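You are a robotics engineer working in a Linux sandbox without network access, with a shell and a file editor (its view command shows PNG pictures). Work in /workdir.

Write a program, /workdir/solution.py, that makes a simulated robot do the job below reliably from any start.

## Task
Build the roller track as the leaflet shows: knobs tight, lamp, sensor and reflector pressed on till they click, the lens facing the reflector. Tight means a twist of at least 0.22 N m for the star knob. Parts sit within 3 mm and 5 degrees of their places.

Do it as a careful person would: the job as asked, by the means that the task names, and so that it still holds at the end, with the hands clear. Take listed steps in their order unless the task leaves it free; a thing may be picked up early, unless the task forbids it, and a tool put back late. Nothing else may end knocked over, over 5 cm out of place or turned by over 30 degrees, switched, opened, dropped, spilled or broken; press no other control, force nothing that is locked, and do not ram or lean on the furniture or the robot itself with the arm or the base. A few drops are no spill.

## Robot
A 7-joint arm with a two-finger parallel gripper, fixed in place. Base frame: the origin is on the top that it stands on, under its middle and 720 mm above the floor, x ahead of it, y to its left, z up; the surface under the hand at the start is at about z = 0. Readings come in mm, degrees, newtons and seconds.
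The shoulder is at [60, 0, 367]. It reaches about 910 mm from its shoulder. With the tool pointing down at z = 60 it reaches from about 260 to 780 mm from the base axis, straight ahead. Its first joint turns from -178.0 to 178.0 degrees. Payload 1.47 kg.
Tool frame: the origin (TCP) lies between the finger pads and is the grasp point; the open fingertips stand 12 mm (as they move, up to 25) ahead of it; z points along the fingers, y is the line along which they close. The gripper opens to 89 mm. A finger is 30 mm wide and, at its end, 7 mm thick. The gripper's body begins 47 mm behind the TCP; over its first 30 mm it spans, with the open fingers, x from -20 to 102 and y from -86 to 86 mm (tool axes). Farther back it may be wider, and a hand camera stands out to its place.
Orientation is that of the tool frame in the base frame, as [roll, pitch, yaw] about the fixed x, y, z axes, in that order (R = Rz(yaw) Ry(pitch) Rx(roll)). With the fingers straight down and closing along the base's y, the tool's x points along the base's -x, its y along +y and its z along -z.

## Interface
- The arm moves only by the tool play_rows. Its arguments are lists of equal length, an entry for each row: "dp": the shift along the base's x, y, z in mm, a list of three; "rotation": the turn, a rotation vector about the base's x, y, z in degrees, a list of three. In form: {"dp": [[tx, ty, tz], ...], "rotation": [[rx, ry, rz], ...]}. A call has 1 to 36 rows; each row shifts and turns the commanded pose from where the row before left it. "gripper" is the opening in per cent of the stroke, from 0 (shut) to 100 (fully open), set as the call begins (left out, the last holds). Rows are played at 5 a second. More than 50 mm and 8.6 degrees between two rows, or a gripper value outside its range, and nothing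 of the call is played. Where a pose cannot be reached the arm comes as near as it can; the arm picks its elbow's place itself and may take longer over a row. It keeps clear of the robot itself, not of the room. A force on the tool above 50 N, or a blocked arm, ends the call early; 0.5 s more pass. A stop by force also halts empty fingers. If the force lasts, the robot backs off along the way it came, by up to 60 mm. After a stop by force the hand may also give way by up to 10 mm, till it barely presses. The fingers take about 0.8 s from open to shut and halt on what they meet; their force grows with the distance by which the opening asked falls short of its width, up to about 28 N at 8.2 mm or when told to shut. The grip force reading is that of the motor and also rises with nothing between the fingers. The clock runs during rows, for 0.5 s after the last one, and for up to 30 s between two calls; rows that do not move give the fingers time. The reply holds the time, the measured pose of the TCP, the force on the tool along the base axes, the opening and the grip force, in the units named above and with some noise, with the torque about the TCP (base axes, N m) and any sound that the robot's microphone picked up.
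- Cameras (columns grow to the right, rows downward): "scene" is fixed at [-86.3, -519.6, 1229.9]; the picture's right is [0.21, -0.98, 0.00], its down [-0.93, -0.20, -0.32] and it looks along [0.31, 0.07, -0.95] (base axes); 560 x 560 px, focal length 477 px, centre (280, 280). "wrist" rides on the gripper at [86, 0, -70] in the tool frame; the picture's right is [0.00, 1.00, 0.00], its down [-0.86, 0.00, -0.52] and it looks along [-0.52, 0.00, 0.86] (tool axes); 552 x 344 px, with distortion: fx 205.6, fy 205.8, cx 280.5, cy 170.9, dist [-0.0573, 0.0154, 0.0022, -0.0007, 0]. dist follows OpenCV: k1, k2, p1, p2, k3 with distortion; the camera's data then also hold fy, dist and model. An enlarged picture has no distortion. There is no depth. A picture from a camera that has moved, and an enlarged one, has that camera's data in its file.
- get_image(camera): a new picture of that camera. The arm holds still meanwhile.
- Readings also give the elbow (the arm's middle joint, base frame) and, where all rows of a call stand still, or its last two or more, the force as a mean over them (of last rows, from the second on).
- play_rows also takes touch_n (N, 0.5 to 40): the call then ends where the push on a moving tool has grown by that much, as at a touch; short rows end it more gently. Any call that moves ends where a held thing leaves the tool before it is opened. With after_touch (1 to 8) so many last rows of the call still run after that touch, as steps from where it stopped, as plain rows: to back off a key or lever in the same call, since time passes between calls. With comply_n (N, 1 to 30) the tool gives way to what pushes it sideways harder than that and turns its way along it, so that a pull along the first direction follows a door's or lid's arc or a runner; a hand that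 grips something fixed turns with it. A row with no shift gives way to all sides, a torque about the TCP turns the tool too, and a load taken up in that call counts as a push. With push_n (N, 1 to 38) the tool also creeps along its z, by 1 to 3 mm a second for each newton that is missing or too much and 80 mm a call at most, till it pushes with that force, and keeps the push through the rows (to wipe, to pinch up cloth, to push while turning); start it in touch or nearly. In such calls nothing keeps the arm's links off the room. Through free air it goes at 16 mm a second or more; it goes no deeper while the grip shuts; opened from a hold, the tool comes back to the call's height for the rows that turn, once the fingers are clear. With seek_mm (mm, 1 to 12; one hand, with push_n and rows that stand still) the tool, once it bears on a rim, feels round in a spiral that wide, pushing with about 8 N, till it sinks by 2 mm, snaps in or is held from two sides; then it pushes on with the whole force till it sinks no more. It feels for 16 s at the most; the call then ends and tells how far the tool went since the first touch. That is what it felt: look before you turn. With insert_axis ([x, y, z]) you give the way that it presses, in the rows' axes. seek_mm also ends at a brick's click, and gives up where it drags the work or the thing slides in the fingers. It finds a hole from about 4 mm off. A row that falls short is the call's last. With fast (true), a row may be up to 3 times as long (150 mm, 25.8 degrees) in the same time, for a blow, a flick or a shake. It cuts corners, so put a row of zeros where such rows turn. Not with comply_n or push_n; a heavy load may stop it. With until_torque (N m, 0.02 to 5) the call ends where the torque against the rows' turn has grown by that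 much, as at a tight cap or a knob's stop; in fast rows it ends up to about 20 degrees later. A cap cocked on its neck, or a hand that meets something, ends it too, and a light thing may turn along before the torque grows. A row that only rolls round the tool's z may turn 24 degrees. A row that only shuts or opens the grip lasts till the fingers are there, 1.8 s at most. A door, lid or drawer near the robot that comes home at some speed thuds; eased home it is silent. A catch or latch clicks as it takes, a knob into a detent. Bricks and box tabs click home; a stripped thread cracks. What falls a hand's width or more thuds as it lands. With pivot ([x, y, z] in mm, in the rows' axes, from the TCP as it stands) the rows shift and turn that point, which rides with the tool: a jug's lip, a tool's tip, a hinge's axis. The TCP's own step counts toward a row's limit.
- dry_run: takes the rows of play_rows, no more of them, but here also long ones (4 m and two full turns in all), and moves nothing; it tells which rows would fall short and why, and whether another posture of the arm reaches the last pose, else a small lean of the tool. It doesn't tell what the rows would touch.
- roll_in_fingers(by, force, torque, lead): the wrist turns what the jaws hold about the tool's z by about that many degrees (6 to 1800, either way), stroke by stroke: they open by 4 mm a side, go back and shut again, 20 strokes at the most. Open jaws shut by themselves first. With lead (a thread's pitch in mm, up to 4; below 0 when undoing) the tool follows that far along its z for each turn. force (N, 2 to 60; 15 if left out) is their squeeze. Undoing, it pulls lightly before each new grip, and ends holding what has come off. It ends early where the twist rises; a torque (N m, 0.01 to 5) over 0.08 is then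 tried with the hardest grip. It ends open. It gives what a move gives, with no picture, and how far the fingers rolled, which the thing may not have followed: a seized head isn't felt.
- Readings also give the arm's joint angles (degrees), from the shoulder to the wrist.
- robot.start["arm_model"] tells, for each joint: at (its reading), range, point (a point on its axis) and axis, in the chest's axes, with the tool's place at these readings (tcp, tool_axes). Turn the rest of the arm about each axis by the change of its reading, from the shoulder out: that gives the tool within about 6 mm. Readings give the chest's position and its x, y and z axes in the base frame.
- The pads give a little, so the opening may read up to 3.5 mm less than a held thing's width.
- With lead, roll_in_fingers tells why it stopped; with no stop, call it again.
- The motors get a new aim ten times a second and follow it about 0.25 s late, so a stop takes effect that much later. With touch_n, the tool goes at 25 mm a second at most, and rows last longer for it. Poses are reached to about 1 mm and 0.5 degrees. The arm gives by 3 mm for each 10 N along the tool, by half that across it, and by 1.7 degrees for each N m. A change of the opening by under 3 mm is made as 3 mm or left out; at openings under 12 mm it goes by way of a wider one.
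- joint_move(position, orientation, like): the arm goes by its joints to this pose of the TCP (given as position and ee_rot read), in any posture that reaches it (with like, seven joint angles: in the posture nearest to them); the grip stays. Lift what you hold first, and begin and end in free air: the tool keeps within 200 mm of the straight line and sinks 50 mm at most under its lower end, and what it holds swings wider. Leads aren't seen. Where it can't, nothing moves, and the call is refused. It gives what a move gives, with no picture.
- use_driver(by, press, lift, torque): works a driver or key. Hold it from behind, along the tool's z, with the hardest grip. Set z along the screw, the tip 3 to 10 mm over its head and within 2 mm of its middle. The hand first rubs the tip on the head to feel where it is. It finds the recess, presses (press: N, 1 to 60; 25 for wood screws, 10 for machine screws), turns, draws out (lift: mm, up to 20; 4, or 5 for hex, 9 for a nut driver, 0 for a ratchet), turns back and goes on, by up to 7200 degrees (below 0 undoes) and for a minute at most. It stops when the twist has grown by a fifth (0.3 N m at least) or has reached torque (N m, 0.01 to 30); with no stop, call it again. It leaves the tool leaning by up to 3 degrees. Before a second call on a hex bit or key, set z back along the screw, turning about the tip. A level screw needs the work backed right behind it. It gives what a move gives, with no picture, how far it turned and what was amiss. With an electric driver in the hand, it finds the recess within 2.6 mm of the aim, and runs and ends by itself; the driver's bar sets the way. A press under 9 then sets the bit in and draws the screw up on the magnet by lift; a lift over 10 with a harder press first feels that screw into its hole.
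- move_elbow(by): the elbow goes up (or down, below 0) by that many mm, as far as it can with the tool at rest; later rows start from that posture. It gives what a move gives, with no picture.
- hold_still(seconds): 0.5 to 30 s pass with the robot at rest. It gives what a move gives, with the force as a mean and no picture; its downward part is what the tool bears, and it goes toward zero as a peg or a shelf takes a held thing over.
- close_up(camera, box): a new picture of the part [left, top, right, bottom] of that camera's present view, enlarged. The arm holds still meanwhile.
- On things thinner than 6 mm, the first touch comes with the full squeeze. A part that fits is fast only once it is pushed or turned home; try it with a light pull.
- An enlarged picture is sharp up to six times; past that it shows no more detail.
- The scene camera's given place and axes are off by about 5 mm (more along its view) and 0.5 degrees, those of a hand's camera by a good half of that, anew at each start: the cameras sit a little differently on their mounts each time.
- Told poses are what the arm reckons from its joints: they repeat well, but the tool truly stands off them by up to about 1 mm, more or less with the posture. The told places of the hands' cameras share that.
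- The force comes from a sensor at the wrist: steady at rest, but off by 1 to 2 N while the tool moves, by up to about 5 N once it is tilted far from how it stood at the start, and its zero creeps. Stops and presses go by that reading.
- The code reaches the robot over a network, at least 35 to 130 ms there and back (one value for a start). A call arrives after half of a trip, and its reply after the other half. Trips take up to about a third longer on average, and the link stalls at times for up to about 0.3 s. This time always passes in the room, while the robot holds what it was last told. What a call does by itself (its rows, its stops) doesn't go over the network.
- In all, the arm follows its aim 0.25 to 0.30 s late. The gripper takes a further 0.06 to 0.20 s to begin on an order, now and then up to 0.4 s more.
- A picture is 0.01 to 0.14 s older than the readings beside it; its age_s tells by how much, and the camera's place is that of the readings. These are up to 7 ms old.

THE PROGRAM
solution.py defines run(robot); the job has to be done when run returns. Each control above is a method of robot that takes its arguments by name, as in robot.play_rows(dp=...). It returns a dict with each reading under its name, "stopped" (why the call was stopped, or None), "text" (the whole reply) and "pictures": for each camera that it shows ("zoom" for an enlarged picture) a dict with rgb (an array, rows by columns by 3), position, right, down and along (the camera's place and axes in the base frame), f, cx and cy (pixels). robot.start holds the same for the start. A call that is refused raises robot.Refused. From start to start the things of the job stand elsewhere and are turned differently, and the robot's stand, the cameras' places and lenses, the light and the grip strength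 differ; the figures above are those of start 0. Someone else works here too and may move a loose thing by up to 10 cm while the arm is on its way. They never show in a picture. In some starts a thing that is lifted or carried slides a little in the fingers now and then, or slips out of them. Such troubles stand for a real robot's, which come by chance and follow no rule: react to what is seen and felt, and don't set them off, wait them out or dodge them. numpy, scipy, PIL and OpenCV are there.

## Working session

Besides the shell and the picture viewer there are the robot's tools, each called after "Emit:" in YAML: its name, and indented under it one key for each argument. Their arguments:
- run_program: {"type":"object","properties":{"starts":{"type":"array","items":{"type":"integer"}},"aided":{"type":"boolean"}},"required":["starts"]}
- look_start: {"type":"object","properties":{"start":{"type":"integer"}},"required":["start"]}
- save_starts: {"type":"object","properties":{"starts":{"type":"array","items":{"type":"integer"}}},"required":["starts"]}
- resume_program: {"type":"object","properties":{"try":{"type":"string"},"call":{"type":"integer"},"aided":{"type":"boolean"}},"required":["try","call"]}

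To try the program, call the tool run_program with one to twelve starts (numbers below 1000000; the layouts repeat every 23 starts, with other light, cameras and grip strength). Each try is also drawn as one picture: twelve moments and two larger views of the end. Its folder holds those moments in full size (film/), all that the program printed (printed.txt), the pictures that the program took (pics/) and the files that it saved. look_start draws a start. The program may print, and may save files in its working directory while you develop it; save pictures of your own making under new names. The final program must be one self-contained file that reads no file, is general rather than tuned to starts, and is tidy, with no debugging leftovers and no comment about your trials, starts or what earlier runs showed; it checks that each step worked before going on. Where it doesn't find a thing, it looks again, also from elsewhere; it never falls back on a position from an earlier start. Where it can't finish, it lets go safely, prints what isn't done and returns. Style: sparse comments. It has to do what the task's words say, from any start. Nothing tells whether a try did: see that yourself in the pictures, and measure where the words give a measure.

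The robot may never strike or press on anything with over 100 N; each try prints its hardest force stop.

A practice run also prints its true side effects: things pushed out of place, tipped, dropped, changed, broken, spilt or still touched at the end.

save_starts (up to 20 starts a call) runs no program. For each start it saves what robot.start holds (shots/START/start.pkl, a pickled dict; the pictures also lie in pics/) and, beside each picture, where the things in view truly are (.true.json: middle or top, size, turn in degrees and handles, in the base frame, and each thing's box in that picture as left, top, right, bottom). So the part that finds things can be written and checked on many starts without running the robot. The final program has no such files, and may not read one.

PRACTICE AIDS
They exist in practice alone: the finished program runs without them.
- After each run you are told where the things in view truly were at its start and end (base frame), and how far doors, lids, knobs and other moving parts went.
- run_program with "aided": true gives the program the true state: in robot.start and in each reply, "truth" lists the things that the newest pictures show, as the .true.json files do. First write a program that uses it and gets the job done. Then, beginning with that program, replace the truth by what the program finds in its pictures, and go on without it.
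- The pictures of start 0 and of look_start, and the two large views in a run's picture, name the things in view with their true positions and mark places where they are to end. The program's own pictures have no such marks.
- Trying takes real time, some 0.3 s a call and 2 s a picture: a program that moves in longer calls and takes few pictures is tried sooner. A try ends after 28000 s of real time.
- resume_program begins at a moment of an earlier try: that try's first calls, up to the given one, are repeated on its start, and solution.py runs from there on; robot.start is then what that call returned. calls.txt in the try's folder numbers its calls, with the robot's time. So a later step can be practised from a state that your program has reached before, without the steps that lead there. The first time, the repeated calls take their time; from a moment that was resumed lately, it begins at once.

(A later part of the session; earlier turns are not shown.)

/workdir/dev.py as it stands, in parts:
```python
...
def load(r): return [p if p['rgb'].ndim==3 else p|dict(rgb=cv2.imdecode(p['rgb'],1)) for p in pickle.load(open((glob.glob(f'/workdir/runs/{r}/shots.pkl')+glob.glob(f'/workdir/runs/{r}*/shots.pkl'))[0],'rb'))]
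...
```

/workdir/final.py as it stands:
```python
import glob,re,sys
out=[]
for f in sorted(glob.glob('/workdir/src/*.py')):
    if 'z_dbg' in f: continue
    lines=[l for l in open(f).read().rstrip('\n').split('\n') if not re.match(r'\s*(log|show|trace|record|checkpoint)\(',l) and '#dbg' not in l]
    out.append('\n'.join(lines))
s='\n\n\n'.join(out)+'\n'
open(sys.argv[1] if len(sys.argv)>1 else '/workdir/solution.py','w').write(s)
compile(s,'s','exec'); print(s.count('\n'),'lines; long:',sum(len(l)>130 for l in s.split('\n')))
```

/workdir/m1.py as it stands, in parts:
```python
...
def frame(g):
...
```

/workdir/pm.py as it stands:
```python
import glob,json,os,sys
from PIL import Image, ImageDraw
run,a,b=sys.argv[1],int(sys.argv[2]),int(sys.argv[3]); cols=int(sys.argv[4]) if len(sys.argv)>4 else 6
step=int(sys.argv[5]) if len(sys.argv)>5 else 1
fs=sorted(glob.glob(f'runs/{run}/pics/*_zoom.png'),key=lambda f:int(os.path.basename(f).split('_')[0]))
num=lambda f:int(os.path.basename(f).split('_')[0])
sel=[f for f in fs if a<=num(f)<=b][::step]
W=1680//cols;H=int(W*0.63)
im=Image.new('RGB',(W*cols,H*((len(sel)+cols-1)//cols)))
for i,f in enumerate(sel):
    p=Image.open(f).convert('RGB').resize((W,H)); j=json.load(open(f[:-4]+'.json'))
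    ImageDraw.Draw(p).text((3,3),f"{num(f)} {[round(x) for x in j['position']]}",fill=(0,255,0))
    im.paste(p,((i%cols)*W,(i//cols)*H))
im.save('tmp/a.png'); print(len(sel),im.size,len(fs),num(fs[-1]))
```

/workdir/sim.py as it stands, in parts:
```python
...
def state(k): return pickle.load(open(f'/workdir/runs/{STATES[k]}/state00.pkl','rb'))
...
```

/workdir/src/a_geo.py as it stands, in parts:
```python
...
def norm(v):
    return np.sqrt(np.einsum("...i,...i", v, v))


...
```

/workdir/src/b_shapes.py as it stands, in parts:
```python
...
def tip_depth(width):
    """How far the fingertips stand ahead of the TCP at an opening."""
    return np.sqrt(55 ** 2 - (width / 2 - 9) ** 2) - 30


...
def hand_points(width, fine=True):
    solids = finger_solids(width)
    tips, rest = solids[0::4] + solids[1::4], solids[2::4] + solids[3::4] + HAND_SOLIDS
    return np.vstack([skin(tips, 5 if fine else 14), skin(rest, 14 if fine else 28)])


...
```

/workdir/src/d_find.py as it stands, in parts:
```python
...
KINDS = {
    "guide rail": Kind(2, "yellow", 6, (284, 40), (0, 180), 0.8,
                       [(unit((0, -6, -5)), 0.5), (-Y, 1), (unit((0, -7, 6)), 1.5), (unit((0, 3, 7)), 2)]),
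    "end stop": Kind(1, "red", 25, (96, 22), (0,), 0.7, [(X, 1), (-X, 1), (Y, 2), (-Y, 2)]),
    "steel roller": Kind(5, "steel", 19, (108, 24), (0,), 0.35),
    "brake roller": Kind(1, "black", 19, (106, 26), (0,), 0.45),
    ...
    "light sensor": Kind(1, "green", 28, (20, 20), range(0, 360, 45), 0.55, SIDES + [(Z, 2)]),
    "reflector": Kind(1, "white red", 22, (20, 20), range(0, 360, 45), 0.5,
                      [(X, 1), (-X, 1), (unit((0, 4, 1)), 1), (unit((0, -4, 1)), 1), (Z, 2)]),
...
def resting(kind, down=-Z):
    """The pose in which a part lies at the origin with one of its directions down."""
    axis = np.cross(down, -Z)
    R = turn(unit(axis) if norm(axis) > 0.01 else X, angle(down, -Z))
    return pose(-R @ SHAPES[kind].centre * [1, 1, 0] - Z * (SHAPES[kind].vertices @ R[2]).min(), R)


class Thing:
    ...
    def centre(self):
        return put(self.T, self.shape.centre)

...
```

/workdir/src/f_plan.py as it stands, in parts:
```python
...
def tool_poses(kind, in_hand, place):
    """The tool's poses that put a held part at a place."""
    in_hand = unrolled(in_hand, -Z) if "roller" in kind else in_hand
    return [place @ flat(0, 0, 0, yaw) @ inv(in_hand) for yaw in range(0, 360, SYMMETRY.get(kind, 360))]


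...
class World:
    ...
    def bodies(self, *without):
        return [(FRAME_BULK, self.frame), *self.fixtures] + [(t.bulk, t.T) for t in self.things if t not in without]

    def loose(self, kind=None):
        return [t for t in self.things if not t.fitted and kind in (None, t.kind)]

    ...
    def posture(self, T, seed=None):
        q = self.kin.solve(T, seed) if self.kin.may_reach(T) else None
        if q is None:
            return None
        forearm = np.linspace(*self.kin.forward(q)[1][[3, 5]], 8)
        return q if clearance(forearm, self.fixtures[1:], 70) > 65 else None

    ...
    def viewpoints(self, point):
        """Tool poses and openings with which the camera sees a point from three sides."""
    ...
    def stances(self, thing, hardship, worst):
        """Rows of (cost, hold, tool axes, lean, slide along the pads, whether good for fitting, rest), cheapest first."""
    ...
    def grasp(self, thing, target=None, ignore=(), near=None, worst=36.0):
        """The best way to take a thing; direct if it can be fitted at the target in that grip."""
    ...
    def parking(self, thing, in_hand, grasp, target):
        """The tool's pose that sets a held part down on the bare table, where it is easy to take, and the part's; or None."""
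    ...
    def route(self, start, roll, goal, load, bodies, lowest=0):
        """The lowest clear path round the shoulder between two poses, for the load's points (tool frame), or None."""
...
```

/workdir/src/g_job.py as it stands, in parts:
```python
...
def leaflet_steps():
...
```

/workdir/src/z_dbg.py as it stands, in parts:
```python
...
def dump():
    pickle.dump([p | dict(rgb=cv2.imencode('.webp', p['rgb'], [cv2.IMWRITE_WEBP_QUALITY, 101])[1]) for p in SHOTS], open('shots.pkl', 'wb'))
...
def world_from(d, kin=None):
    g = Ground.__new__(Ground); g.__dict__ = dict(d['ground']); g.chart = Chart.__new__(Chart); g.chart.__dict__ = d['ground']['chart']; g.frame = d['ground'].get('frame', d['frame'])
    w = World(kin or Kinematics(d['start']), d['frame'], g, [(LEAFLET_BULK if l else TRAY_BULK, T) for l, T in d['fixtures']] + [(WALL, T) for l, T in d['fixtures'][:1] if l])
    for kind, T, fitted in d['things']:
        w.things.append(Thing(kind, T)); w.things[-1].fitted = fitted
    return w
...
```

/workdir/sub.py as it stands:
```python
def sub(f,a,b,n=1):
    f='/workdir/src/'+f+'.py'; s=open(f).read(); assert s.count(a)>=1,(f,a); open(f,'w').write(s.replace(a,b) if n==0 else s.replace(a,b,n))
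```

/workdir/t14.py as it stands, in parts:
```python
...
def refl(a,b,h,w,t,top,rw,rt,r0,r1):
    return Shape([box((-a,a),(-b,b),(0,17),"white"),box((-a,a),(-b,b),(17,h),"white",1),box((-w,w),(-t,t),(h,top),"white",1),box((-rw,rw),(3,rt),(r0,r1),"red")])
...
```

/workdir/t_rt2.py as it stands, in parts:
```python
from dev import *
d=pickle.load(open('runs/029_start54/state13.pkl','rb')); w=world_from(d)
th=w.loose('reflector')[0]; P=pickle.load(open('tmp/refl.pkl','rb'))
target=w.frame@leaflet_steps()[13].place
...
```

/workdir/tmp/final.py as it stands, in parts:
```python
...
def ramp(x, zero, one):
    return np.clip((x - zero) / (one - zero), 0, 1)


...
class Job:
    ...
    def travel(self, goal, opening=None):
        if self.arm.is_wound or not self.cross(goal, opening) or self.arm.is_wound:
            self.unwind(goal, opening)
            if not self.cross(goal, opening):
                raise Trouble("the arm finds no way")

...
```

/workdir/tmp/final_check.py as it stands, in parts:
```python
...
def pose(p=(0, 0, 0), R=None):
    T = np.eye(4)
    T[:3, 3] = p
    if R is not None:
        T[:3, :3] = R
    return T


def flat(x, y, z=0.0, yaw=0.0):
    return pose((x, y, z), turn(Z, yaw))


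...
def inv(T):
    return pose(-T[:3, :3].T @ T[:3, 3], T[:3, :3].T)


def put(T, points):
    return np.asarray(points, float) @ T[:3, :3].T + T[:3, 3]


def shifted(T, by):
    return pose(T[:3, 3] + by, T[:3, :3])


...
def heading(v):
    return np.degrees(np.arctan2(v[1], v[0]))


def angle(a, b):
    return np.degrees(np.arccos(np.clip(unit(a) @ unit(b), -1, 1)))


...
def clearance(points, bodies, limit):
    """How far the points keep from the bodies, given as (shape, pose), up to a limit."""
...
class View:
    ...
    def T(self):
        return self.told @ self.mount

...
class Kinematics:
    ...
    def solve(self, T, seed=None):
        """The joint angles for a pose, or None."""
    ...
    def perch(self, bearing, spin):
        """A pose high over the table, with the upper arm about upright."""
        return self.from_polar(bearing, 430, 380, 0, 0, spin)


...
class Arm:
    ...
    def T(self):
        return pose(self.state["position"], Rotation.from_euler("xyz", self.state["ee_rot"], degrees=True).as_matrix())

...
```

```bash
cd /workdir && sed -n 66,70p src/b_shapes.py; sed -n 99,101p src/d_find.py; cat > t_rt3.py <<'E'
from dev import *
d=pickle.load(open('runs/029_start54/state13.pkl','rb')); w=world_from(d)
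th=w.loose('reflector')[0]
target=w.frame@leaflet_steps()[13].place
for rest in KINDS['reflector'].rests[1:]:
    T0=resting('reflector',rest[0]); th.T=flat(62,-501,0,90-heading(T0[:3,2]))@T0
    g=w.grasp(th,target); print(rest,'->',round(g.cost,1),g.rest[1],g.hold.centre,g.T[:3,2])
    if g.rest[1]==0: continue
    rows=[]
    for cost,hold,R,lean,slide,fits,r in w.stances(th,0,61):
        if r[1]>0 or lean: continue
        square,hand=pose(put(th.T,hold.centre),R),hand_points(round(hold.width))
        for bite in hold.bites:
            offset=pose((slide,0,bite-tip_depth(hold.width))); T=square@offset; ih=inv(T)@th.T
            low=put(T,hand)[:,2].min(); up=put(tool_poses('reflector',ih,resting('reflector',r[0]))[0],hand)[:,2].min()
            own=clearance(hand_points(round(hold.width)+9),[(th.shape,ih)],2)
            rows.append((round(min(low-1.9,(up+4.1)/2,(own-1.4)*3),1),hold.centre[2],hold.width,round(angle(R[:,2],-Z)),slide,bite,round(low,1),round(up,1),round(own,1),round(R[2,0],1)))
    for r in sorted(rows,key=lambda r:-r[0])[:10]: print('   ',*r)
# IK
P=pickle.load(open('tmp/refl.pkl','rb')); T=P[858]; th.T=T; T0=resting('reflector',th.rest[0]); c=th.centre
th.T=flat(0,0,0,heading(T[:3,2])-heading(T0[:3,2]))@T0; th.T=shifted(th.T,(c-th.centre)*[1,1,0])
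g=w.grasp(th,target); q=w.posture(g.T); print(q,w.kin.solve(g.above,q),w.kin.solve(g.above),g.T[:3,2],w.kin.limits.T)
E
python3 t_rt3.py
```

```text
    "star knob": knob_shape(),
    "end stop": Shape([box((-49.9, 49.9), (-11.9, 11.9), (0, 45), "red")], [(np.array([u, 0, 45]), 4.85) for u in (-32, 32)]),
    "reflector": Shape([box((-11, 11), (-12.5, 12.5), (0, 17), "white"), box((-11, 11), (-12.5, 12.5), (17, 21.5), "white", 1),
                        box((-15, 15), (-4.5, 4.5), (21.5, 54), "white", 1), box((-12, 12), (3, 5.3), (26, 51), "red")]),
    "light sensor": Shape([box((-11, 11), (-11, 11), (0, 17), "green"), box((-11, 11), (-11, 11), (17, 50), "green", 1.4),
    "reflector": Kind(1, "white red", 22, (20, 20), range(0, 360, 45), 0.5,
                      [(X, 1), (-X, 1), (unit((0, 4, 1)), 1), (unit((0, -4, 1)), 1), (Z, 2)]),
    "star knob": Kind(4, "black", 28, (26, 26), (0, 30), 0.55, SIDES + [(Z, 2)]),
(array([1., 0., 0.]), 1) -> 15.2 0 [ 0.   0.1 41. ] [-0.   -0.67 -0.74]
(array([-1., -0., -0.]), 1) -> 15.2 0 [ 0.   0.1 41. ] [-0.   -0.67 -0.74]
(array([0.  , 0.97, 0.24]), 1) -> 21.0 0 [ 0.  0. 36.] [ 0.   -0.83 -0.56]
(array([ 0.  , -0.97,  0.24]), 1) -> 21.0 0 [ 0.  0. 36.] [-0.   -0.83 -0.56]
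(array([0., 0., 1.]), 2) -> 38.0 1 [ 0.  0. 36.] [ 0.    0.31 -0.95]
[-105.2    63.74   10.51  136.6    -9.68  -73.47  -19.22] [-108.53   56.93   10.42  151.58  -11.64  -81.04  -20.98] None [ 0.11 -0.82 -0.56] [[-170. -111. -170.   24. -155.  -90. -163.]
 [ 170.  113.  170.  177.  155.  173.  163.]]
```

```bash
cd /workdir && cp -r src src_bak11 && cat > t_reg.py <<'E'
from dev import *
import sys,multiprocessing as mp
def one(r):
    d=pickle.load(open(f'runs/{r}/state00.pkl','rb')); w=world_from(d); out=[]
    for t in w.loose():
        st=next(s for s in leaflet_steps() if s.kind==t.kind)
        g=w.grasp(t,w.frame@st.place,worst=16)
        out.append((t.kind,None if g is None else (round(g.cost,1),*g.T[:3,3].round())))
        out.append([tuple(T[:3,3].round()) for T,_ in w.viewpoints(t.centre)])
    return out
if __name__=='__main__':
    with mp.Pool(2) as P: R=P.map(one,['029_start54','032_start82','029_start56','032_start83'])
    pickle.dump(R,open(sys.argv[1],'wb'))
E
time python3 t_reg.py tmp/reg_old.pkl
python3 - <<'E'
from sub import sub
sub('e_arm','''            q = np.array([heading(wrist), lift, 0, 2 * bend + 10, 0, max(170 - lift - 2 * bend, 25), spin])
''','''            pitch, outward = 170 - lift - 2 * bend, 90 - angle(wrist * [1, 1, 0], T[:3, 2])
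            pitch = pitch - outward if outward > max(40, pitch + 20) else max(pitch, 25)
            q = np.array([heading(wrist), lift, 0, 2 * bend + 10, 0, pitch, spin])
''')
sub('e_arm','''        """The clockwise twist that the hand gives."""
        return self.state["torque"][2]
''','''        """The clockwise twist that the hand gives."""
        return self.torque[2]
''')
sub('e_arm','''    @property
    def twist(self):
''','''    @property
    def torque(self):
        return np.array(self.state["torque"], float)

    @property
    def twist(self):
''')
sub('g_job','''        arm = self.arm
        path = [shifted(arm.T, shift) for shift in (0, *shifts)]
''','''        arm, before = self.arm, self.arm.torque
        path = [shifted(arm.T, shift) for shift in (0, *shifts)]
''')
sub('g_job','''        if stop or norm(np.array(arm.state["torque"])) > 0.5:
''','''        if stop or min(norm(arm.torque), norm(arm.torque - before)) > 0.5:
''')
E
grep -n "^def angle" -A3 src/a_geo.py; python3 t_reg.py tmp/reg_new.pkl; python3 - <<'E'
import pickle
a,b=[pickle.load(open(f'tmp/reg_{k}.pkl','rb')) for k in ('old','new')]
n=0
for x,y in zip(a,b):
    for u,v in zip(x,y):
        n+=1
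        if u!=v: print(u,v)
print(n)
E
cat > t_rt4.py <<'E'
from dev import *
d=pickle.load(open('runs/029_start54/state13.pkl','rb')); w=world_from(d)
th=w.loose('reflector')[0]; target=w.frame@leaflet_steps()[13].place
T0=resting('reflector',KINDS['reflector'].rests[4][0])
for x,y,h in ((76,-421,67),(62,-501,74),(73,-511,105),(2,-532,89),(62,-501,45),(62,-501,135),(62,-501,0)):
    th.T=flat(x,y,0,h-heading(T0[:3,2]))@T0
    g=w.grasp(th,target); S=w.kin.perch(-90,0)
    print(x,y,h,round(g.cost,1),g.rest[1],g.T[:3,2],w.posture(g.T,None).round(),w.route(S,0,g.above,hand_points(89,False),w.bodies()) is not None, w.parking(th,g.in_hand,g,target) is not None)
E
python3 t_rt4.py
```

```text
87:def angle(a, b):
88-    return np.degrees(np.arccos(np.clip(unit(a) @ unit(b), -1, 1)))
89-
90-
128
76 -421 67 22.5 0 [-0.23 -0.8  -0.56] [-67.  66.  -1. 147.  31. -83.  24.] False True
62 -501 74 21.0 0 [-0.23 -0.8  -0.56] [-75.  62.  -1. 136.  26. -72.  10.] True True
73 -511 105 21.0 0 [ 0.21 -0.8  -0.56] [-101.   62.    0.  135.  -22.  -72.   -8.] True True
2 -532 89 21.0 0 [-0.01 -0.83 -0.56] [-101.   62.    0.  133.   -8.  -71.   -3.] True True
62 -501 45 34.6 1 [-0.03 -0.03 -1.  ] [-89.  37.  -0. 122.  -4.  19.  50.] True True
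62 -501 135 27.6 0 [ 0.66 -0.51 -0.56] [-116.   44.    6.  123.   97.   49. -161.] True True
62 -501 0 34.4 1 [-0.04  0.   -1.  ] [-88.  38.  -0. 119.  -5.  23.  96.] True True
real	0m35.843s
user	1m6.483s
sys	0m1.704s
```

```bash
cd /workdir && python3 - <<'E'
from sub import sub
sub('f_plan','''    """The cost of a posture with the wrist nearly straight, where the arm winds itself up, or with the elbow shut."""
    return 2 * ramp(q[5], 22, -8) + ramp(q[3], 171, 177) + max(0, abs(q[6]) - 130) / 30
''','''    """The cost of a posture with the wrist nearly straight, where the arm winds itself up, or with a joint near its end."""
    return 2 * ramp(q[5], 22, -8) + 14 * ramp(q[5], -76, -83) + ramp(q[3], 171, 177) + max(0, abs(q[6]) - 130) / 30
''')
sub('g_job','''            thing.failed.append(grasp.T)
            self.travel(grasp.above, grasp.opening)
            thing.failed.pop()
''','''            thing.failed += [grasp.T] * 2  # it stays marked if the arm doesn't get there
            self.travel(grasp.above, grasp.opening)
            del thing.failed[-2:]
''')
sub('g_job','TRIES = 8','TRIES = 12')
E
python3 t_rt4.py; python3 final.py; python3 lint.py solution.py; md5sum solution.py; cp solution.py tmp/final_v4.py; diff tmp/final_v3.py solution.py
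```

```text
76 -421 67 34.8 1 [ 0.03  0.06 -1.  ] [-88.  30.   0. 135.   5.  18.  21.] True True
62 -501 74 21.0 0 [-0.23 -0.8  -0.56] [-75.  62.  -1. 136.  26. -72.  10.] True True
73 -511 105 21.0 0 [ 0.21 -0.8  -0.56] [-101.   62.    0.  135.  -22.  -72.   -8.] True True
2 -532 89 21.0 0 [-0.01 -0.83 -0.56] [-101.   62.    0.  133.   -8.  -71.   -3.] True True
62 -501 45 34.6 1 [-0.03 -0.03 -1.  ] [-89.  37.  -0. 122.  -4.  19.  50.] True True
62 -501 135 27.6 0 [ 0.66 -0.51 -0.56] [-116.   44.    6.  123.   97.   49. -161.] True True
62 -501 0 34.4 1 [-0.04  0.   -1.  ] [-88.  38.  -0. 119.  -5.  23.  96.] True True
2242 lines; long: 0
unused def run
undefined set()
1f8e97c7b2e94249e4527312981602de  solution.py
1008c1008,1010
<             q = np.array([heading(wrist), lift, 0, 2 * bend + 10, 0, max(170 - lift - 2 * bend, 25), spin])
---
>             pitch, outward = 170 - lift - 2 * bend, 90 - angle(wrist * [1, 1, 0], T[:3, 2])
>             pitch = pitch - outward if outward > max(40, pitch + 20) else max(pitch, 25)
>             q = np.array([heading(wrist), lift, 0, 2 * bend + 10, 0, pitch, spin])
1077a1080,1083
>     def torque(self):
>         return np.array(self.state["torque"], float)
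> 
>     @property
1080c1086
<         return self.state["torque"][2]
---
>         return self.torque[2]
1232,1233c1238,1239
<     """The cost of a posture with the wrist nearly straight, where the arm winds itself up, or with the elbow shut."""
<     return 2 * ramp(q[5], 22, -8) + ramp(q[3], 171, 177) + max(0, abs(q[6]) - 130) / 30
---
>     """The cost of a posture with the wrist nearly straight, where the arm winds itself up, or with a joint near its end."""
>     return 2 * ramp(q[5], 22, -8) + 14 * ramp(q[5], -76, -83) + ramp(q[3], 171, 177) + max(0, abs(q[6]) - 130) / 30
1651c1657
< TRIES = 8
---
> TRIES = 12
1950c1956
<             thing.failed.append(grasp.T)
---
>             thing.failed += [grasp.T] * 2  # it stays marked if the arm doesn't get there
1952c1958
<             thing.failed.pop()
---
>             del thing.failed[-2:]
1979c1985
<         arm = self.arm
---
>         arm, before = self.arm, self.arm.torque
1983c1989
<         if stop or norm(np.array(arm.state["torque"])) > 0.5:
---
>         if stop or min(norm(arm.torque), norm(arm.torque - before)) > 0.5:
```

Emit:
run_program:
  starts: [100,105,106,109,110,111,112,113]

```text
start 100: the program ran to its end; ended at 1301 s after 675 calls; force stops 0; side effects: none; picture: runs/044_start100/film.png
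truly, at the start (base frame, mm): steel roller middle [245.0, 95.0, 21.0], turned -90.0 degrees; steel roller middle [570.0, 133.0, 15.0], turned -42.0 degrees; steel roller middle [245.0, -29.0, 21.0], turned -90.0 degrees; steel roller middle [401.0, 95.0, 21.0], turned -90.0 degrees; steel roller middle [401.0, 33.0, 21.0], turned -90.0 degrees; brake roller middle [401.0, -29.0, 21.0], turned -90.0 degrees; guide rail middle [439.0, -311.0, 11.0], turned 86.0 degrees; guide rail middle [507.0, -633.0, 11.0], turned -114.0 degrees; end stop middle [283.0, -637.0, 23.0], turned 29.0 degrees; star knob middle [190.0, -773.0, 18.0], turned 175.0 degrees; star knob middle [116.0, -472.0, 18.0], turned -134.0 degrees; star knob middle [109.0, -573.0, 18.0], turned 106.0 degrees; star knob middle [265.0, -356.0, 18.0], turned -5.0 degrees; light sensor middle [196.0, -603.0, 25.0], turned 168.0 degrees; reflector middle [324.0, -421.0, 27.0], turned -7.0 degrees; signal lamp middle [356.0, -562.0, 26.0], turned 12.0 degrees
truly, at the end (base frame, mm): steel roller middle [284.0, -368.0, 44.0], turned -90.0 degrees; steel roller middle [284.0, -212.0, 44.0], turned 90.0 degrees; steel roller middle [284.0, -264.0, 44.0], turned -90.0 degrees; steel roller middle [284.0, -160.0, 44.0], turned -90.0 degrees; steel roller middle [283.0, -317.0, 44.0], turned -90.0 degrees; brake roller middle [283.0, -420.0, 44.0], turned -90.0 degrees; guide rail middle [363.0, -291.0, 63.0], turned -90.0 degrees; guide rail middle [203.0, -291.0, 63.0], turned 90.0 degrees; end stop middle [283.0, -491.0, 75.0], turned 90.0 degrees; star knob middle [197.0, -380.0, 78.0], turned -114.0 degrees; star knob middle [369.0, -380.0, 73.0], turned 102.0 degrees; star knob middle [197.0,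 -200.0, 73.0], turned 105.0 degrees; light sensor middle [198.0, -458.0, 77.0], turned -90.0 degrees; reflector middle [369.0, -458.0, 79.0], turned -90.0 degrees; signal lamp middle [369.0, -120.0, 78.0], turned 61.0 degrees; leaflet middle [599.0, -214.0, 133.0], turned -89.0 degrees
Looking again, because the fingers missed the steel roller.
Looking again, because the star knob slipped out.

start 105: the program ran to its end; ended at 1390 s after 679 calls; force stops 0; side effects: none; picture: runs/044_start105/film.png
truly, at the start (base frame, mm): steel roller middle [245.0, 195.0, 21.0], turned -90.0 degrees; steel roller middle [245.0, 133.0, 21.0], turned -90.0 degrees; steel roller middle [245.0, 71.0, 21.0], turned -90.0 degrees; steel roller middle [590.0, 246.0, 15.0], turned -5.0 degrees; steel roller middle [416.0, 247.0, 19.0], turned -164.0 degrees; brake roller middle [401.0, 71.0, 21.0], turned -90.0 degrees; guide rail middle [429.0, -140.0, 11.0], turned -83.0 degrees; guide rail middle [523.0, -412.0, 11.0], turned -5.0 degrees; end stop middle [121.0, -517.0, 23.0], turned -110.0 degrees; star knob middle [506.0, -535.0, 18.0], turned 65.0 degrees; star knob middle [399.0, -506.0, 18.0], turned 150.0 degrees; star knob middle [269.0, -192.0, 18.0], turned 7.0 degrees; star knob middle [291.0, -684.0, 18.0], turned -162.0 degrees; light sensor middle [278.0, -619.0, 25.0], turned 8.0 degrees; reflector middle [59.0, -190.0, 27.0], turned 44.0 degrees; signal lamp middle [471.0, -661.0, 26.0], turned -115.0 degrees
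truly, at the end (base frame, mm): steel roller middle [283.0, -217.0, 44.0], turned -90.0 degrees; steel roller middle [282.0, -165.0, 44.0], turned 90.0 degrees; steel roller middle [283.0, -111.0, 44.0], turned 90.0 degrees; steel roller middle [284.0, -61.0, 44.0], turned 90.0 degrees; steel roller middle [282.0, -268.0, 44.0], turned 90.0 degrees; brake roller middle [283.0, -320.0, 44.0], turned -90.0 degrees; guide rail middle [203.0, -191.0, 63.0], turned 90.0 degrees; guide rail middle [363.0, -191.0, 63.0], turned -90.0 degrees; end stop middle [284.0, -391.0, 75.0], turned -90.0 degrees; star knob middle [197.0, -100.0, 73.0], turned -124.0 degrees; star knob middle [369.0, -280.0, 73.0], turned 178.0 degrees; star knob middle [369.0, -100.0, 73.0], turned -103.0 degrees; star knob middle [197.0, -280.0, 73.0], turned -96.0 degrees; light sensor middle [198.0, -358.0, 77.0], turned -90.0 degrees; reflector middle [369.0, -358.0, 79.0], turned -90.0 degrees; signal lamp middle [369.0, -20.0, 78.0], turned -55.0 degrees

start 106: the program ran to its end; ended at 1287 s after 644 calls; force stops 0; side effects: none; picture: runs/044_start106/film.png
truly, at the start (base frame, mm): steel roller middle [245.0, 695.0, 21.0], turned -90.0 degrees; steel roller middle [245.0, 633.0, 21.0], turned -90.0 degrees; steel roller middle [245.0, 571.0, 21.0], turned -90.0 degrees; steel roller middle [401.0, 695.0, 21.0], turned -90.0 degrees; steel roller middle [401.0, 633.0, 21.0], turned -90.0 degrees; brake roller middle [401.0, 571.0, 21.0], turned -90.0 degrees; guide rail middle [431.0, 385.0, 11.0], turned -82.0 degrees; guide rail middle [448.0, 22.0, 11.0], turned -89.0 degrees; end stop middle [287.0, 354.0, 23.0], turned -152.0 degrees; star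 knob middle [508.0, 15.0, 18.0], turned 77.0 degrees; star knob middle [326.0, 64.0, 18.0], turned 180.0 degrees; star knob middle [284.0, 173.0, 18.0], turned 25.0 degrees; star knob middle [130.0, 289.0, 18.0], turned -94.0 degrees; light sensor middle [185.0, 28.0, 25.0], turned -124.0 degrees; reflector middle [238.0, -142.0, 27.0], turned 139.0 degrees; signal lamp middle [358.0, -23.0, 26.0], turned 26.0 degrees
truly, at the end (base frame, mm): steel roller middle [284.0, 283.0, 44.0], turned -90.0 degrees; steel roller middle [283.0, 387.0, 44.0], turned -90.0 degrees; steel roller middle [284.0, 441.0, 44.0], turned -90.0 degrees; steel roller middle [283.0, 233.0, 44.0], turned -90.0 degrees; steel roller middle [283.0, 336.0, 44.0], turned -90.0 degrees; brake roller middle [283.0, 179.0, 44.0], turned -90.0 degrees; guide rail middle [203.0, 311.0, 63.0], turned 90.0 degrees; guide rail middle [363.0, 310.0, 63.0], turned -90.0 degrees; end stop middle [283.0, 110.0, 75.0], turned 90.0 degrees; star knob middle [369.0, 220.0, 73.0], turned 76.0 degrees; star knob middle [197.0, 220.0, 73.0], turned -137.0 degrees; star knob middle [197.0, 400.0, 73.0], turned -18.0 degrees; star knob middle [369.0, 400.0, 73.0], turned -29.0 degrees; light sensor middle [198.0, 142.0, 77.0], turned -90.0 degrees; reflector middle [369.0, 142.0, 79.0], turned -90.0 degrees; signal lamp middle [369.0, 480.0, 78.0], turned 86.0 degrees

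start 109: the program ran to its end; ended at 1261 s after 635 calls; force stops 0; side effects: none; picture: runs/044_start109/film.png
truly, at the start (base frame, mm): steel roller middle [245.0, 95.0, 21.0], turned -90.0 degrees; steel roller middle [245.0, 33.0, 21.0], turned -90.0 degrees; steel roller middle [245.0, -29.0, 21.0], turned -90.0 degrees; steel roller middle [497.0, 155.0, 15.0], turned -91.0 degrees; steel roller middle [401.0, 33.0, 21.0], turned -90.0 degrees; brake roller middle [401.0, -29.0, 21.0], turned -90.0 degrees; guide rail middle [422.0, -295.0, 11.0], turned -88.0 degrees; guide rail middle [536.0, -675.0, 11.0], turned -64.0 degrees; end stop middle [284.0, -281.0, 23.0], turned 87.0 degrees; star knob middle [225.0, -662.0, 18.0], turned -52.0 degrees; star knob middle [132.0, -380.0, 18.0], turned 77.0 degrees; star knob middle [329.0, -536.0, 18.0], turned 53.0 degrees; star knob middle [89.0, -482.0, 18.0], turned -172.0 degrees; light sensor middle [379.0, -674.0, 25.0], turned -37.0 degrees; reflector middle [167.0, -698.0, 27.0], turned -8.0 degrees; signal lamp middle [272.0, -796.0, 26.0], turned 49.0 degrees
truly, at the end (base frame, mm): steel roller middle [283.0, -317.0, 44.0], turned -90.0 degrees; steel roller middle [284.0, -265.0, 44.0], turned -90.0 degrees; steel roller middle [284.0, -213.0, 44.0], turned -90.0 degrees; steel roller middle [284.0, -161.0, 44.0], turned -90.0 degrees; steel roller middle [283.0, -367.0, 44.0], turned -90.0 degrees; brake roller middle [284.0, -421.0, 44.0], turned -90.0 degrees; guide rail middle [364.0, -291.0, 63.0], turned -90.0 degrees; guide rail middle [203.0, -291.0, 63.0], turned 90.0 degrees; end stop middle [283.0, -491.0, 75.0], turned -90.0 degrees; star knob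 middle [197.0, -380.0, 73.0], turned -34.0 degrees; star knob middle [369.0, -200.0, 73.0], turned -121.0 degrees; star knob middle [369.0, -380.0, 73.0], turned 179.0 degrees; star knob middle [197.0, -200.0, 73.0], turned -140.0 degrees; light sensor middle [198.0, -458.0, 77.0], turned -90.0 degrees; reflector middle [369.0, -458.0, 79.0], turned -90.0 degrees; signal lamp middle [369.0, -120.0, 78.0], turned 114.0 degrees

start 110: the program ran to its end; ended at 1322 s after 645 calls; force stops 0; side effects: none; picture: runs/044_start110/film.png
truly, at the start (base frame, mm): steel roller middle [245.0, 95.0, 21.0], turned -90.0 degrees; steel roller middle [245.0, 33.0, 21.0], turned -90.0 degrees; steel roller middle [265.0, -220.0, 15.0], turned -158.0 degrees; steel roller middle [526.0, 198.0, 15.0], turned 71.0 degrees; steel roller middle [401.0, 33.0, 21.0], turned -90.0 degrees; brake roller middle [337.0, -77.0, 18.0], turned 72.0 degrees; guide rail middle [455.0, -251.0, 11.0], turned -91.0 degrees; guide rail middle [456.0, -569.0, 11.0], turned -89.0 degrees; end stop middle [222.0, -674.0, 23.0], turned 93.0 degrees; star knob middle [586.0, -567.0, 18.0], turned 178.0 degrees; star knob middle [117.0, -545.0, 18.0], turned 59.0 degrees; star knob middle [378.0, -559.0, 18.0], turned -117.0 degrees; star knob middle [273.0, -358.0, 18.0], turned 15.0 degrees; light sensor middle [51.0, -518.0, 25.0], turned 174.0 degrees; reflector middle [167.0, -776.0, 27.0], turned 48.0 degrees; signal lamp middle [64.0, -403.0, 26.0], turned 133.0 degrees
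truly, at the end (base frame, mm): steel roller middle [284.0, -369.0, 44.0], turned -90.0 degrees; steel roller middle [284.0, -317.0, 44.0], turned -90.0 degrees; steel roller middle [283.0, -159.0, 44.0], turned 90.0 degrees; steel roller middle [283.0, -264.0, 44.0], turned 90.0 degrees; steel roller middle [284.0, -212.0, 44.0], turned -90.0 degrees; brake roller middle [283.0, -420.0, 44.0], turned -90.0 degrees; guide rail middle [204.0, -291.0, 63.0], turned 90.0 degrees; guide rail middle [364.0, -291.0, 63.0], turned -90.0 degrees; end stop middle [284.0, -491.0, 75.0], turned 90.0 degrees; star knob middle [197.0, -380.0, 73.0], turned -94.0 degrees; star knob middle [369.0, -200.0, 73.0], turned -123.0 degrees; star knob middle [369.0, -380.0, 73.0], turned -141.0 degrees; star knob middle [197.0, -200.0, 73.0], turned 104.0 degrees; light sensor middle [198.0, -458.0, 77.0], turned -90.0 degrees; reflector middle [369.0, -458.0, 79.0], turned -90.0 degrees; signal lamp middle [369.0, -120.0, 78.0], turned -152.0 degrees

start 111: the program ran to its end; ended at 1673 s after 891 calls; force stops 0; side effects: none; picture: runs/044_start111/film.png
truly, at the start (base frame, mm): steel roller middle [245.0, 595.0, 21.0], turned -90.0 degrees; steel roller middle [245.0, 533.0, 21.0], turned -90.0 degrees; steel roller middle [245.0, 471.0, 21.0], turned -90.0 degrees; steel roller middle [401.0, 595.0, 21.0], turned -90.0 degrees; steel roller middle [401.0, 533.0, 21.0], turned -90.0 degrees; brake roller middle [401.0, 471.0, 21.0], turned -90.0 degrees; guide rail middle [429.0, 283.0, 11.0], turned -89.0 degrees; guide rail middle [448.0, -229.0, 11.0], turned -10.0 degrees; end stop middle [428.0, -77.0, 23.0], turned -139.0 degrees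; star knob middle [274.0, 238.0, 18.0], turned 143.0 degrees; star knob middle [511.0, -6.0, 18.0], turned -124.0 degrees; star knob middle [285.0, -85.0, 18.0], turned 6.0 degrees; star knob middle [532.0, -72.0, 18.0], turned 159.0 degrees; light sensor middle [141.0, -169.0, 25.0], turned -134.0 degrees; reflector middle [262.0, -238.0, 27.0], turned 105.0 degrees; signal lamp middle [279.0, 151.0, 26.0], turned 9.0 degrees
truly, at the end (base frame, mm): steel roller middle [284.0, 340.0, 44.0], turned 90.0 degrees; steel roller middle [283.0, 133.0, 44.0], turned 90.0 degrees; steel roller middle [284.0, 185.0, 44.0], turned 90.0 degrees; steel roller middle [284.0, 289.0, 44.0], turned -90.0 degrees; steel roller middle [284.0, 235.0, 44.0], turned 90.0 degrees; brake roller middle [284.0, 79.0, 44.0], turned -90.0 degrees; guide rail middle [204.0, 210.0, 63.0], turned 90.0 degrees; guide rail middle [364.0, 209.0, 63.0], turned -90.0 degrees; end stop middle [284.0, 10.0, 75.0], turned -90.0 degrees; star knob middle [369.0, 120.0, 73.0], turned 116.0 degrees; star knob middle [197.0, 300.0, 73.0], turned -87.0 degrees; star knob middle [369.0, 300.0, 73.0], turned 136.0 degrees; star knob middle [197.0, 120.0, 73.0], turned 91.0 degrees; light sensor middle [198.0, 42.0, 77.0], turned -90.0 degrees; reflector middle [369.0, 42.0, 79.0], turned -90.0 degrees; signal lamp middle [369.0, 380.0, 78.0], turned 10.0 degrees
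Looking again, because the steel roller slipped out.
Looking again, because the steel roller slipped out.

start 112: the program ran to its end; ended at 1360 s after 692 calls; force stops 0; side effects: none; picture: runs/044_start112/film.png
truly, at the start (base frame, mm): steel roller middle [245.0, 195.0, 21.0], turned -90.0 degrees; steel roller middle [114.0, -190.0, 15.0], turned 56.0 degrees; steel roller middle [245.0, 71.0, 21.0], turned -90.0 degrees; steel roller middle [513.0, 229.0, 15.0], turned -115.0 degrees; steel roller middle [298.0, -83.0, 15.0], turned -28.0 degrees; brake roller middle [401.0, 71.0, 21.0], turned -90.0 degrees; guide rail middle [446.0, -138.0, 11.0], turned 93.0 degrees; guide rail middle [498.0, -493.0, 11.0], turned -117.0 degrees; end stop middle [328.0, -513.0, 23.0], turned -87.0 degrees; star knob middle [224.0, -555.0, 18.0], turned 168.0 degrees; star knob middle [360.0, -681.0, 18.0], turned 173.0 degrees; star knob middle [296.0, -273.0, 18.0], turned 173.0 degrees; star knob middle [316.0, -337.0, 18.0], turned -149.0 degrees; light sensor middle [115.0, -420.0, 25.0], turned 45.0 degrees; reflector middle [56.0, -278.0, 27.0], turned 8.0 degrees; signal lamp middle [170.0, -591.0, 26.0], turned -89.0 degrees
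truly, at the end (base frame, mm): steel roller middle [283.0, -268.0, 44.0], turned -90.0 degrees; steel roller middle [284.0, -215.0, 44.0], turned -90.0 degrees; steel roller middle [283.0, -165.0, 44.0], turned 90.0 degrees; steel roller middle [284.0, -113.0, 44.0], turned -90.0 degrees; steel roller middle [283.0, -60.0, 44.0], turned 90.0 degrees; brake roller middle [284.0, -319.0, 44.0], turned -90.0 degrees; guide rail middle [362.0, -190.0, 63.0], turned -90.0 degrees; guide rail middle [203.0, -191.0, 63.0], turned 90.0 degrees; end stop middle [283.0, -390.0, 75.0], turned -90.0 degrees; star knob middle [369.0, -280.0, 73.0], turned 175.0 degrees; star knob middle [197.0, -280.0, 73.0], turned -98.0 degrees; star knob middle [197.0, -100.0, 73.0], turned 177.0 degrees; star knob middle [369.0, -100.0, 73.0], turned 130.0 degrees; light sensor middle [198.0, -358.0, 77.0], turned -90.0 degrees; reflector middle [369.0, -358.0, 79.0], turned -90.0 degrees; signal lamp middle [369.0, -20.0, 78.0], turned 1.0 degrees

start 113: the program ran to its end; ended at 1277 s after 652 calls; force stops 0; side effects: none; picture: runs/044_start113/film.png
truly, at the start (base frame, mm): steel roller middle [245.0, 95.0, 21.0], turned -90.0 degrees; steel roller middle [245.0, 33.0, 21.0], turned -90.0 degrees; steel roller middle [245.0, -29.0, 21.0], turned -90.0 degrees; steel roller middle [399.0, 184.0, 15.0], turned 93.0 degrees; steel roller middle [401.0, 33.0, 21.0], turned -90.0 degrees; brake roller middle [401.0, -29.0, 21.0], turned -90.0 degrees; guide rail middle [426.0, -259.0, 11.0], turned -80.0 degrees; guide rail middle [459.0, -653.0, 11.0], turned 93.0 degrees; end stop middle [253.0, -642.0, 23.0], turned -51.0 degrees; star knob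 middle [16.0, -440.0, 18.0], turned -95.0 degrees; star knob middle [392.0, -578.0, 18.0], turned 2.0 degrees; star knob middle [296.0, -451.0, 18.0], turned -157.0 degrees; star knob middle [99.0, -660.0, 18.0], turned -87.0 degrees; light sensor middle [287.0, -346.0, 25.0], turned -86.0 degrees; reflector middle [518.0, -523.0, 27.0], turned -99.0 degrees; signal lamp middle [347.0, -748.0, 26.0], turned -176.0 degrees
truly, at the end (base frame, mm): steel roller middle [284.0, -316.0, 44.0], turned -90.0 degrees; steel roller middle [283.0, -212.0, 44.0], turned -90.0 degrees; steel roller middle [284.0, -160.0, 44.0], turned -90.0 degrees; steel roller middle [284.0, -369.0, 44.0], turned 90.0 degrees; steel roller middle [284.0, -265.0, 44.0], turned -90.0 degrees; brake roller middle [284.0, -421.0, 44.0], turned -90.0 degrees; guide rail middle [204.0, -290.0, 63.0], turned 90.0 degrees; guide rail middle [364.0, -291.0, 63.0], turned -90.0 degrees; end stop middle [283.0, -490.0, 75.0], turned -90.0 degrees; star knob middle [369.0, -200.0, 73.0], turned 178.0 degrees; star knob middle [369.0, -380.0, 73.0], turned -25.0 degrees; star knob middle [197.0, -200.0, 73.0], turned -139.0 degrees; star knob middle [197.0, -380.0, 73.0], turned -97.0 degrees; light sensor middle [198.0, -458.0, 77.0], turned -90.0 degrees; reflector middle [369.0, -458.0, 79.0], turned -90.0 degrees; signal lamp middle [369.0, -120.0, 78.0], turned -160.0 degrees
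```

```bash
cd /workdir; awk '{printf "%s:%s(%d) ", $1, substr($4,1,2), $2} END{print ""}' runs/044_start100/calls.txt | tr ' ' '\n' | sed -n 285,600p | tr '\n' ' ' | fold -w 230; python3 pm.py 044_start100 290 640 8
```

```text
285:pl(525) 286:ho(526) 287:cl(526) 288:pl(527) 289:pl(530) 290:pl(537) 291:pl(538) 292:pl(541) 293:pl(542) 294:pl(543) 295:pl(550) 296:pl(551) 297:pl(554) 298:pl(555) 299:pl(557) 300:pl(563) 301:pl(565) 302:pl(567) 303:pl(568) 30
4:pl(570) 305:pl(578) 306:pl(580) 307:pl(583) 308:pl(584) 309:pl(585) 310:pl(591) 311:pl(593) 312:pl(595) 313:pl(596) 314:pl(597) 315:pl(604) 316:pl(605) 317:pl(608) 318:pl(609) 319:pl(611) 320:pl(618) 321:pl(620) 322:pl(623) 323:
pl(624) 324:pl(625) 325:pl(632) 326:pl(634) 327:pl(637) 328:pl(638) 329:pl(639) 330:pl(647) 331:pl(649) 332:pl(651) 333:pl(652) 334:pl(654) 335:pl(655) 336:pl(656) 337:pl(657) 338:pl(657) 339:pl(658) 340:pl(659) 341:pl(660) 342:pl
(661) 343:pl(661) 344:pl(662) 345:pl(664) 346:ho(665) 347:cl(665) 348:pl(672) 349:ho(673) 350:cl(673) 351:pl(675) 352:pl(677) 353:pl(679) 354:pl(681) 355:pl(684) 356:ho(685) 357:cl(685) 358:pl(689) 359:ho(690) 360:cl(690) 361:pl(6
91) 362:pl(694) 363:pl(696) 364:pl(703) 365:pl(704) 366:pl(707) 367:pl(708) 368:pl(709) 369:pl(716) 370:pl(717) 371:pl(720) 372:pl(721) 373:pl(722) 374:pl(729) 375:pl(732) 376:pl(735) 377:pl(735) 378:pl(737) 379:pl(744) 380:pl(745
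) 381:pl(747) 382:pl(748) 383:pl(749) 384:pl(758) 385:pl(760) 386:pl(763) 387:pl(763) 388:pl(765) 389:pl(772) 390:pl(773) 391:pl(776) 392:pl(776) 393:pl(778) 394:pl(786) 395:pl(787) 396:pl(790) 397:pl(791) 398:pl(792) 399:pl(799) 
400:pl(800) 401:pl(802) 402:pl(803) 403:pl(804) 404:pl(811) 405:pl(813) 406:pl(815) 407:pl(816) 408:pl(817) 409:pl(819) 410:pl(819) 411:pl(820) 412:pl(821) 413:pl(822) 414:pl(823) 415:pl(823) 416:pl(824) 417:pl(825) 418:pl(826) 41
9:pl(828) 420:ho(829) 421:cl(829) 422:pl(835) 423:ho(836) 424:cl(836) 425:pl(838) 426:pl(840) 427:pl(842) 428:pl(844) 429:pl(847) 430:ho(848) 431:cl(848) 432:pl(850) 433:pl(852) 434:ho(853) 435:cl(853) 436:cl(853) 437:pl(859) 438:
ho(860) 439:cl(860) 440:cl(860) 441:pl(867) 442:mo(868) 443:ho(869) 444:cl(869) 445:pl(873) 446:ho(874) 447:cl(874) 448:pl(878) 449:ho(880) 450:cl(880) 451:pl(885) 452:ho(887) 453:cl(887) 454:pl(888) 455:pl(890) 456:pl(892) 457:pl
(894) 458:pl(898) 459:ho(899) 460:cl(899) 461:pl(903) 462:mo(904) 463:ho(906) 464:cl(906) 465:pl(906) 466:pl(909) 467:pl(911) 468:pl(915) 469:pl(916) 470:pl(917) 471:pl(917) 472:pl(918) 473:pl(919) 474:pl(920) 475:pl(921) 476:pl(9
22) 477:pl(923) 478:pl(924) 479:pl(926) 480:pl(933) 481:pl(934) 482:pl(937) 483:pl(938) 484:pl(939) 485:pl(946) 486:pl(948) 487:pl(950) 488:pl(951) 489:pl(953) 490:pl(961) 491:pl(963) 492:pl(965) 493:pl(966) 494:pl(968) 495:pl(976
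) 496:pl(978) 497:pl(981) 498:pl(981) 499:pl(983) 500:pl(989) 501:pl(991) 502:pl(994) 503:pl(995) 504:pl(996) 505:pl(1003) 506:pl(1004) 507:pl(1007) 508:pl(1008) 509:pl(1010) 510:pl(1018) 511:pl(1020) 512:pl(1023) 513:pl(1024) 514
:pl(1025) 515:pl(1032) 516:pl(1033) 517:pl(1036) 518:pl(1037) 519:pl(1038) 520:pl(1043) 521:pl(1044) 522:pl(1045) 523:pl(1046) 524:pl(1048) 525:pl(1049) 526:pl(1050) 527:pl(1050) 528:pl(1051) 529:pl(1052) 530:pl(1053) 531:pl(1054)
 532:pl(1054) 533:pl(1055) 534:pl(1057) 535:pl(1059) 536:ho(1060) 537:cl(1060) 538:pl(1065) 539:ho(1066) 540:cl(1066) 541:pl(1068) 542:pl(1070) 543:pl(1072) 544:pl(1074) 545:pl(1077) 546:ho(1078) 547:cl(1079) 548:pl(1084) 549:ho(1
085) 550:cl(1085) 551:pl(1086) 552:pl(1088) 553:pl(1090) 554:pl(1098) 555:pl(1100) 556:pl(1103) 557:pl(1103) 558:pl(1105) 559:pl(1110) 560:pl(1110) 561:pl(1111) 562:pl(1112) 563:pl(1113) 564:pl(1114) 565:pl(1115) 566:pl(1115) 567:
pl(1117) 568:pl(1118) 569:ho(1119) 570:cl(1120) 571:pl(1122) 572:jo(1125) 573:pl(1128) 574:ho(1129) 575:cl(1129) 576:pl(1130) 577:pl(1132) 578:pl(1134) 579:pl(1136) 580:pl(1139) 581:ho(1140) 582:cl(1141) 583:pl(1143) 584:ho(1144) 
585:cl(1144) 586:pl(1145) 587:pl(1149) 588:pl(1150) 589:pl(1152) 590:ho(1153) 591:cl(1153) 592:pl(1157) 593:ho(1158) 594:cl(1158) 595:pl(1160) 596:pl(1162) 597:pl(1164) 598:pl(1165) 599:pl(1169) 600:ho(1170) 33 (1680, 660) 115 729
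```

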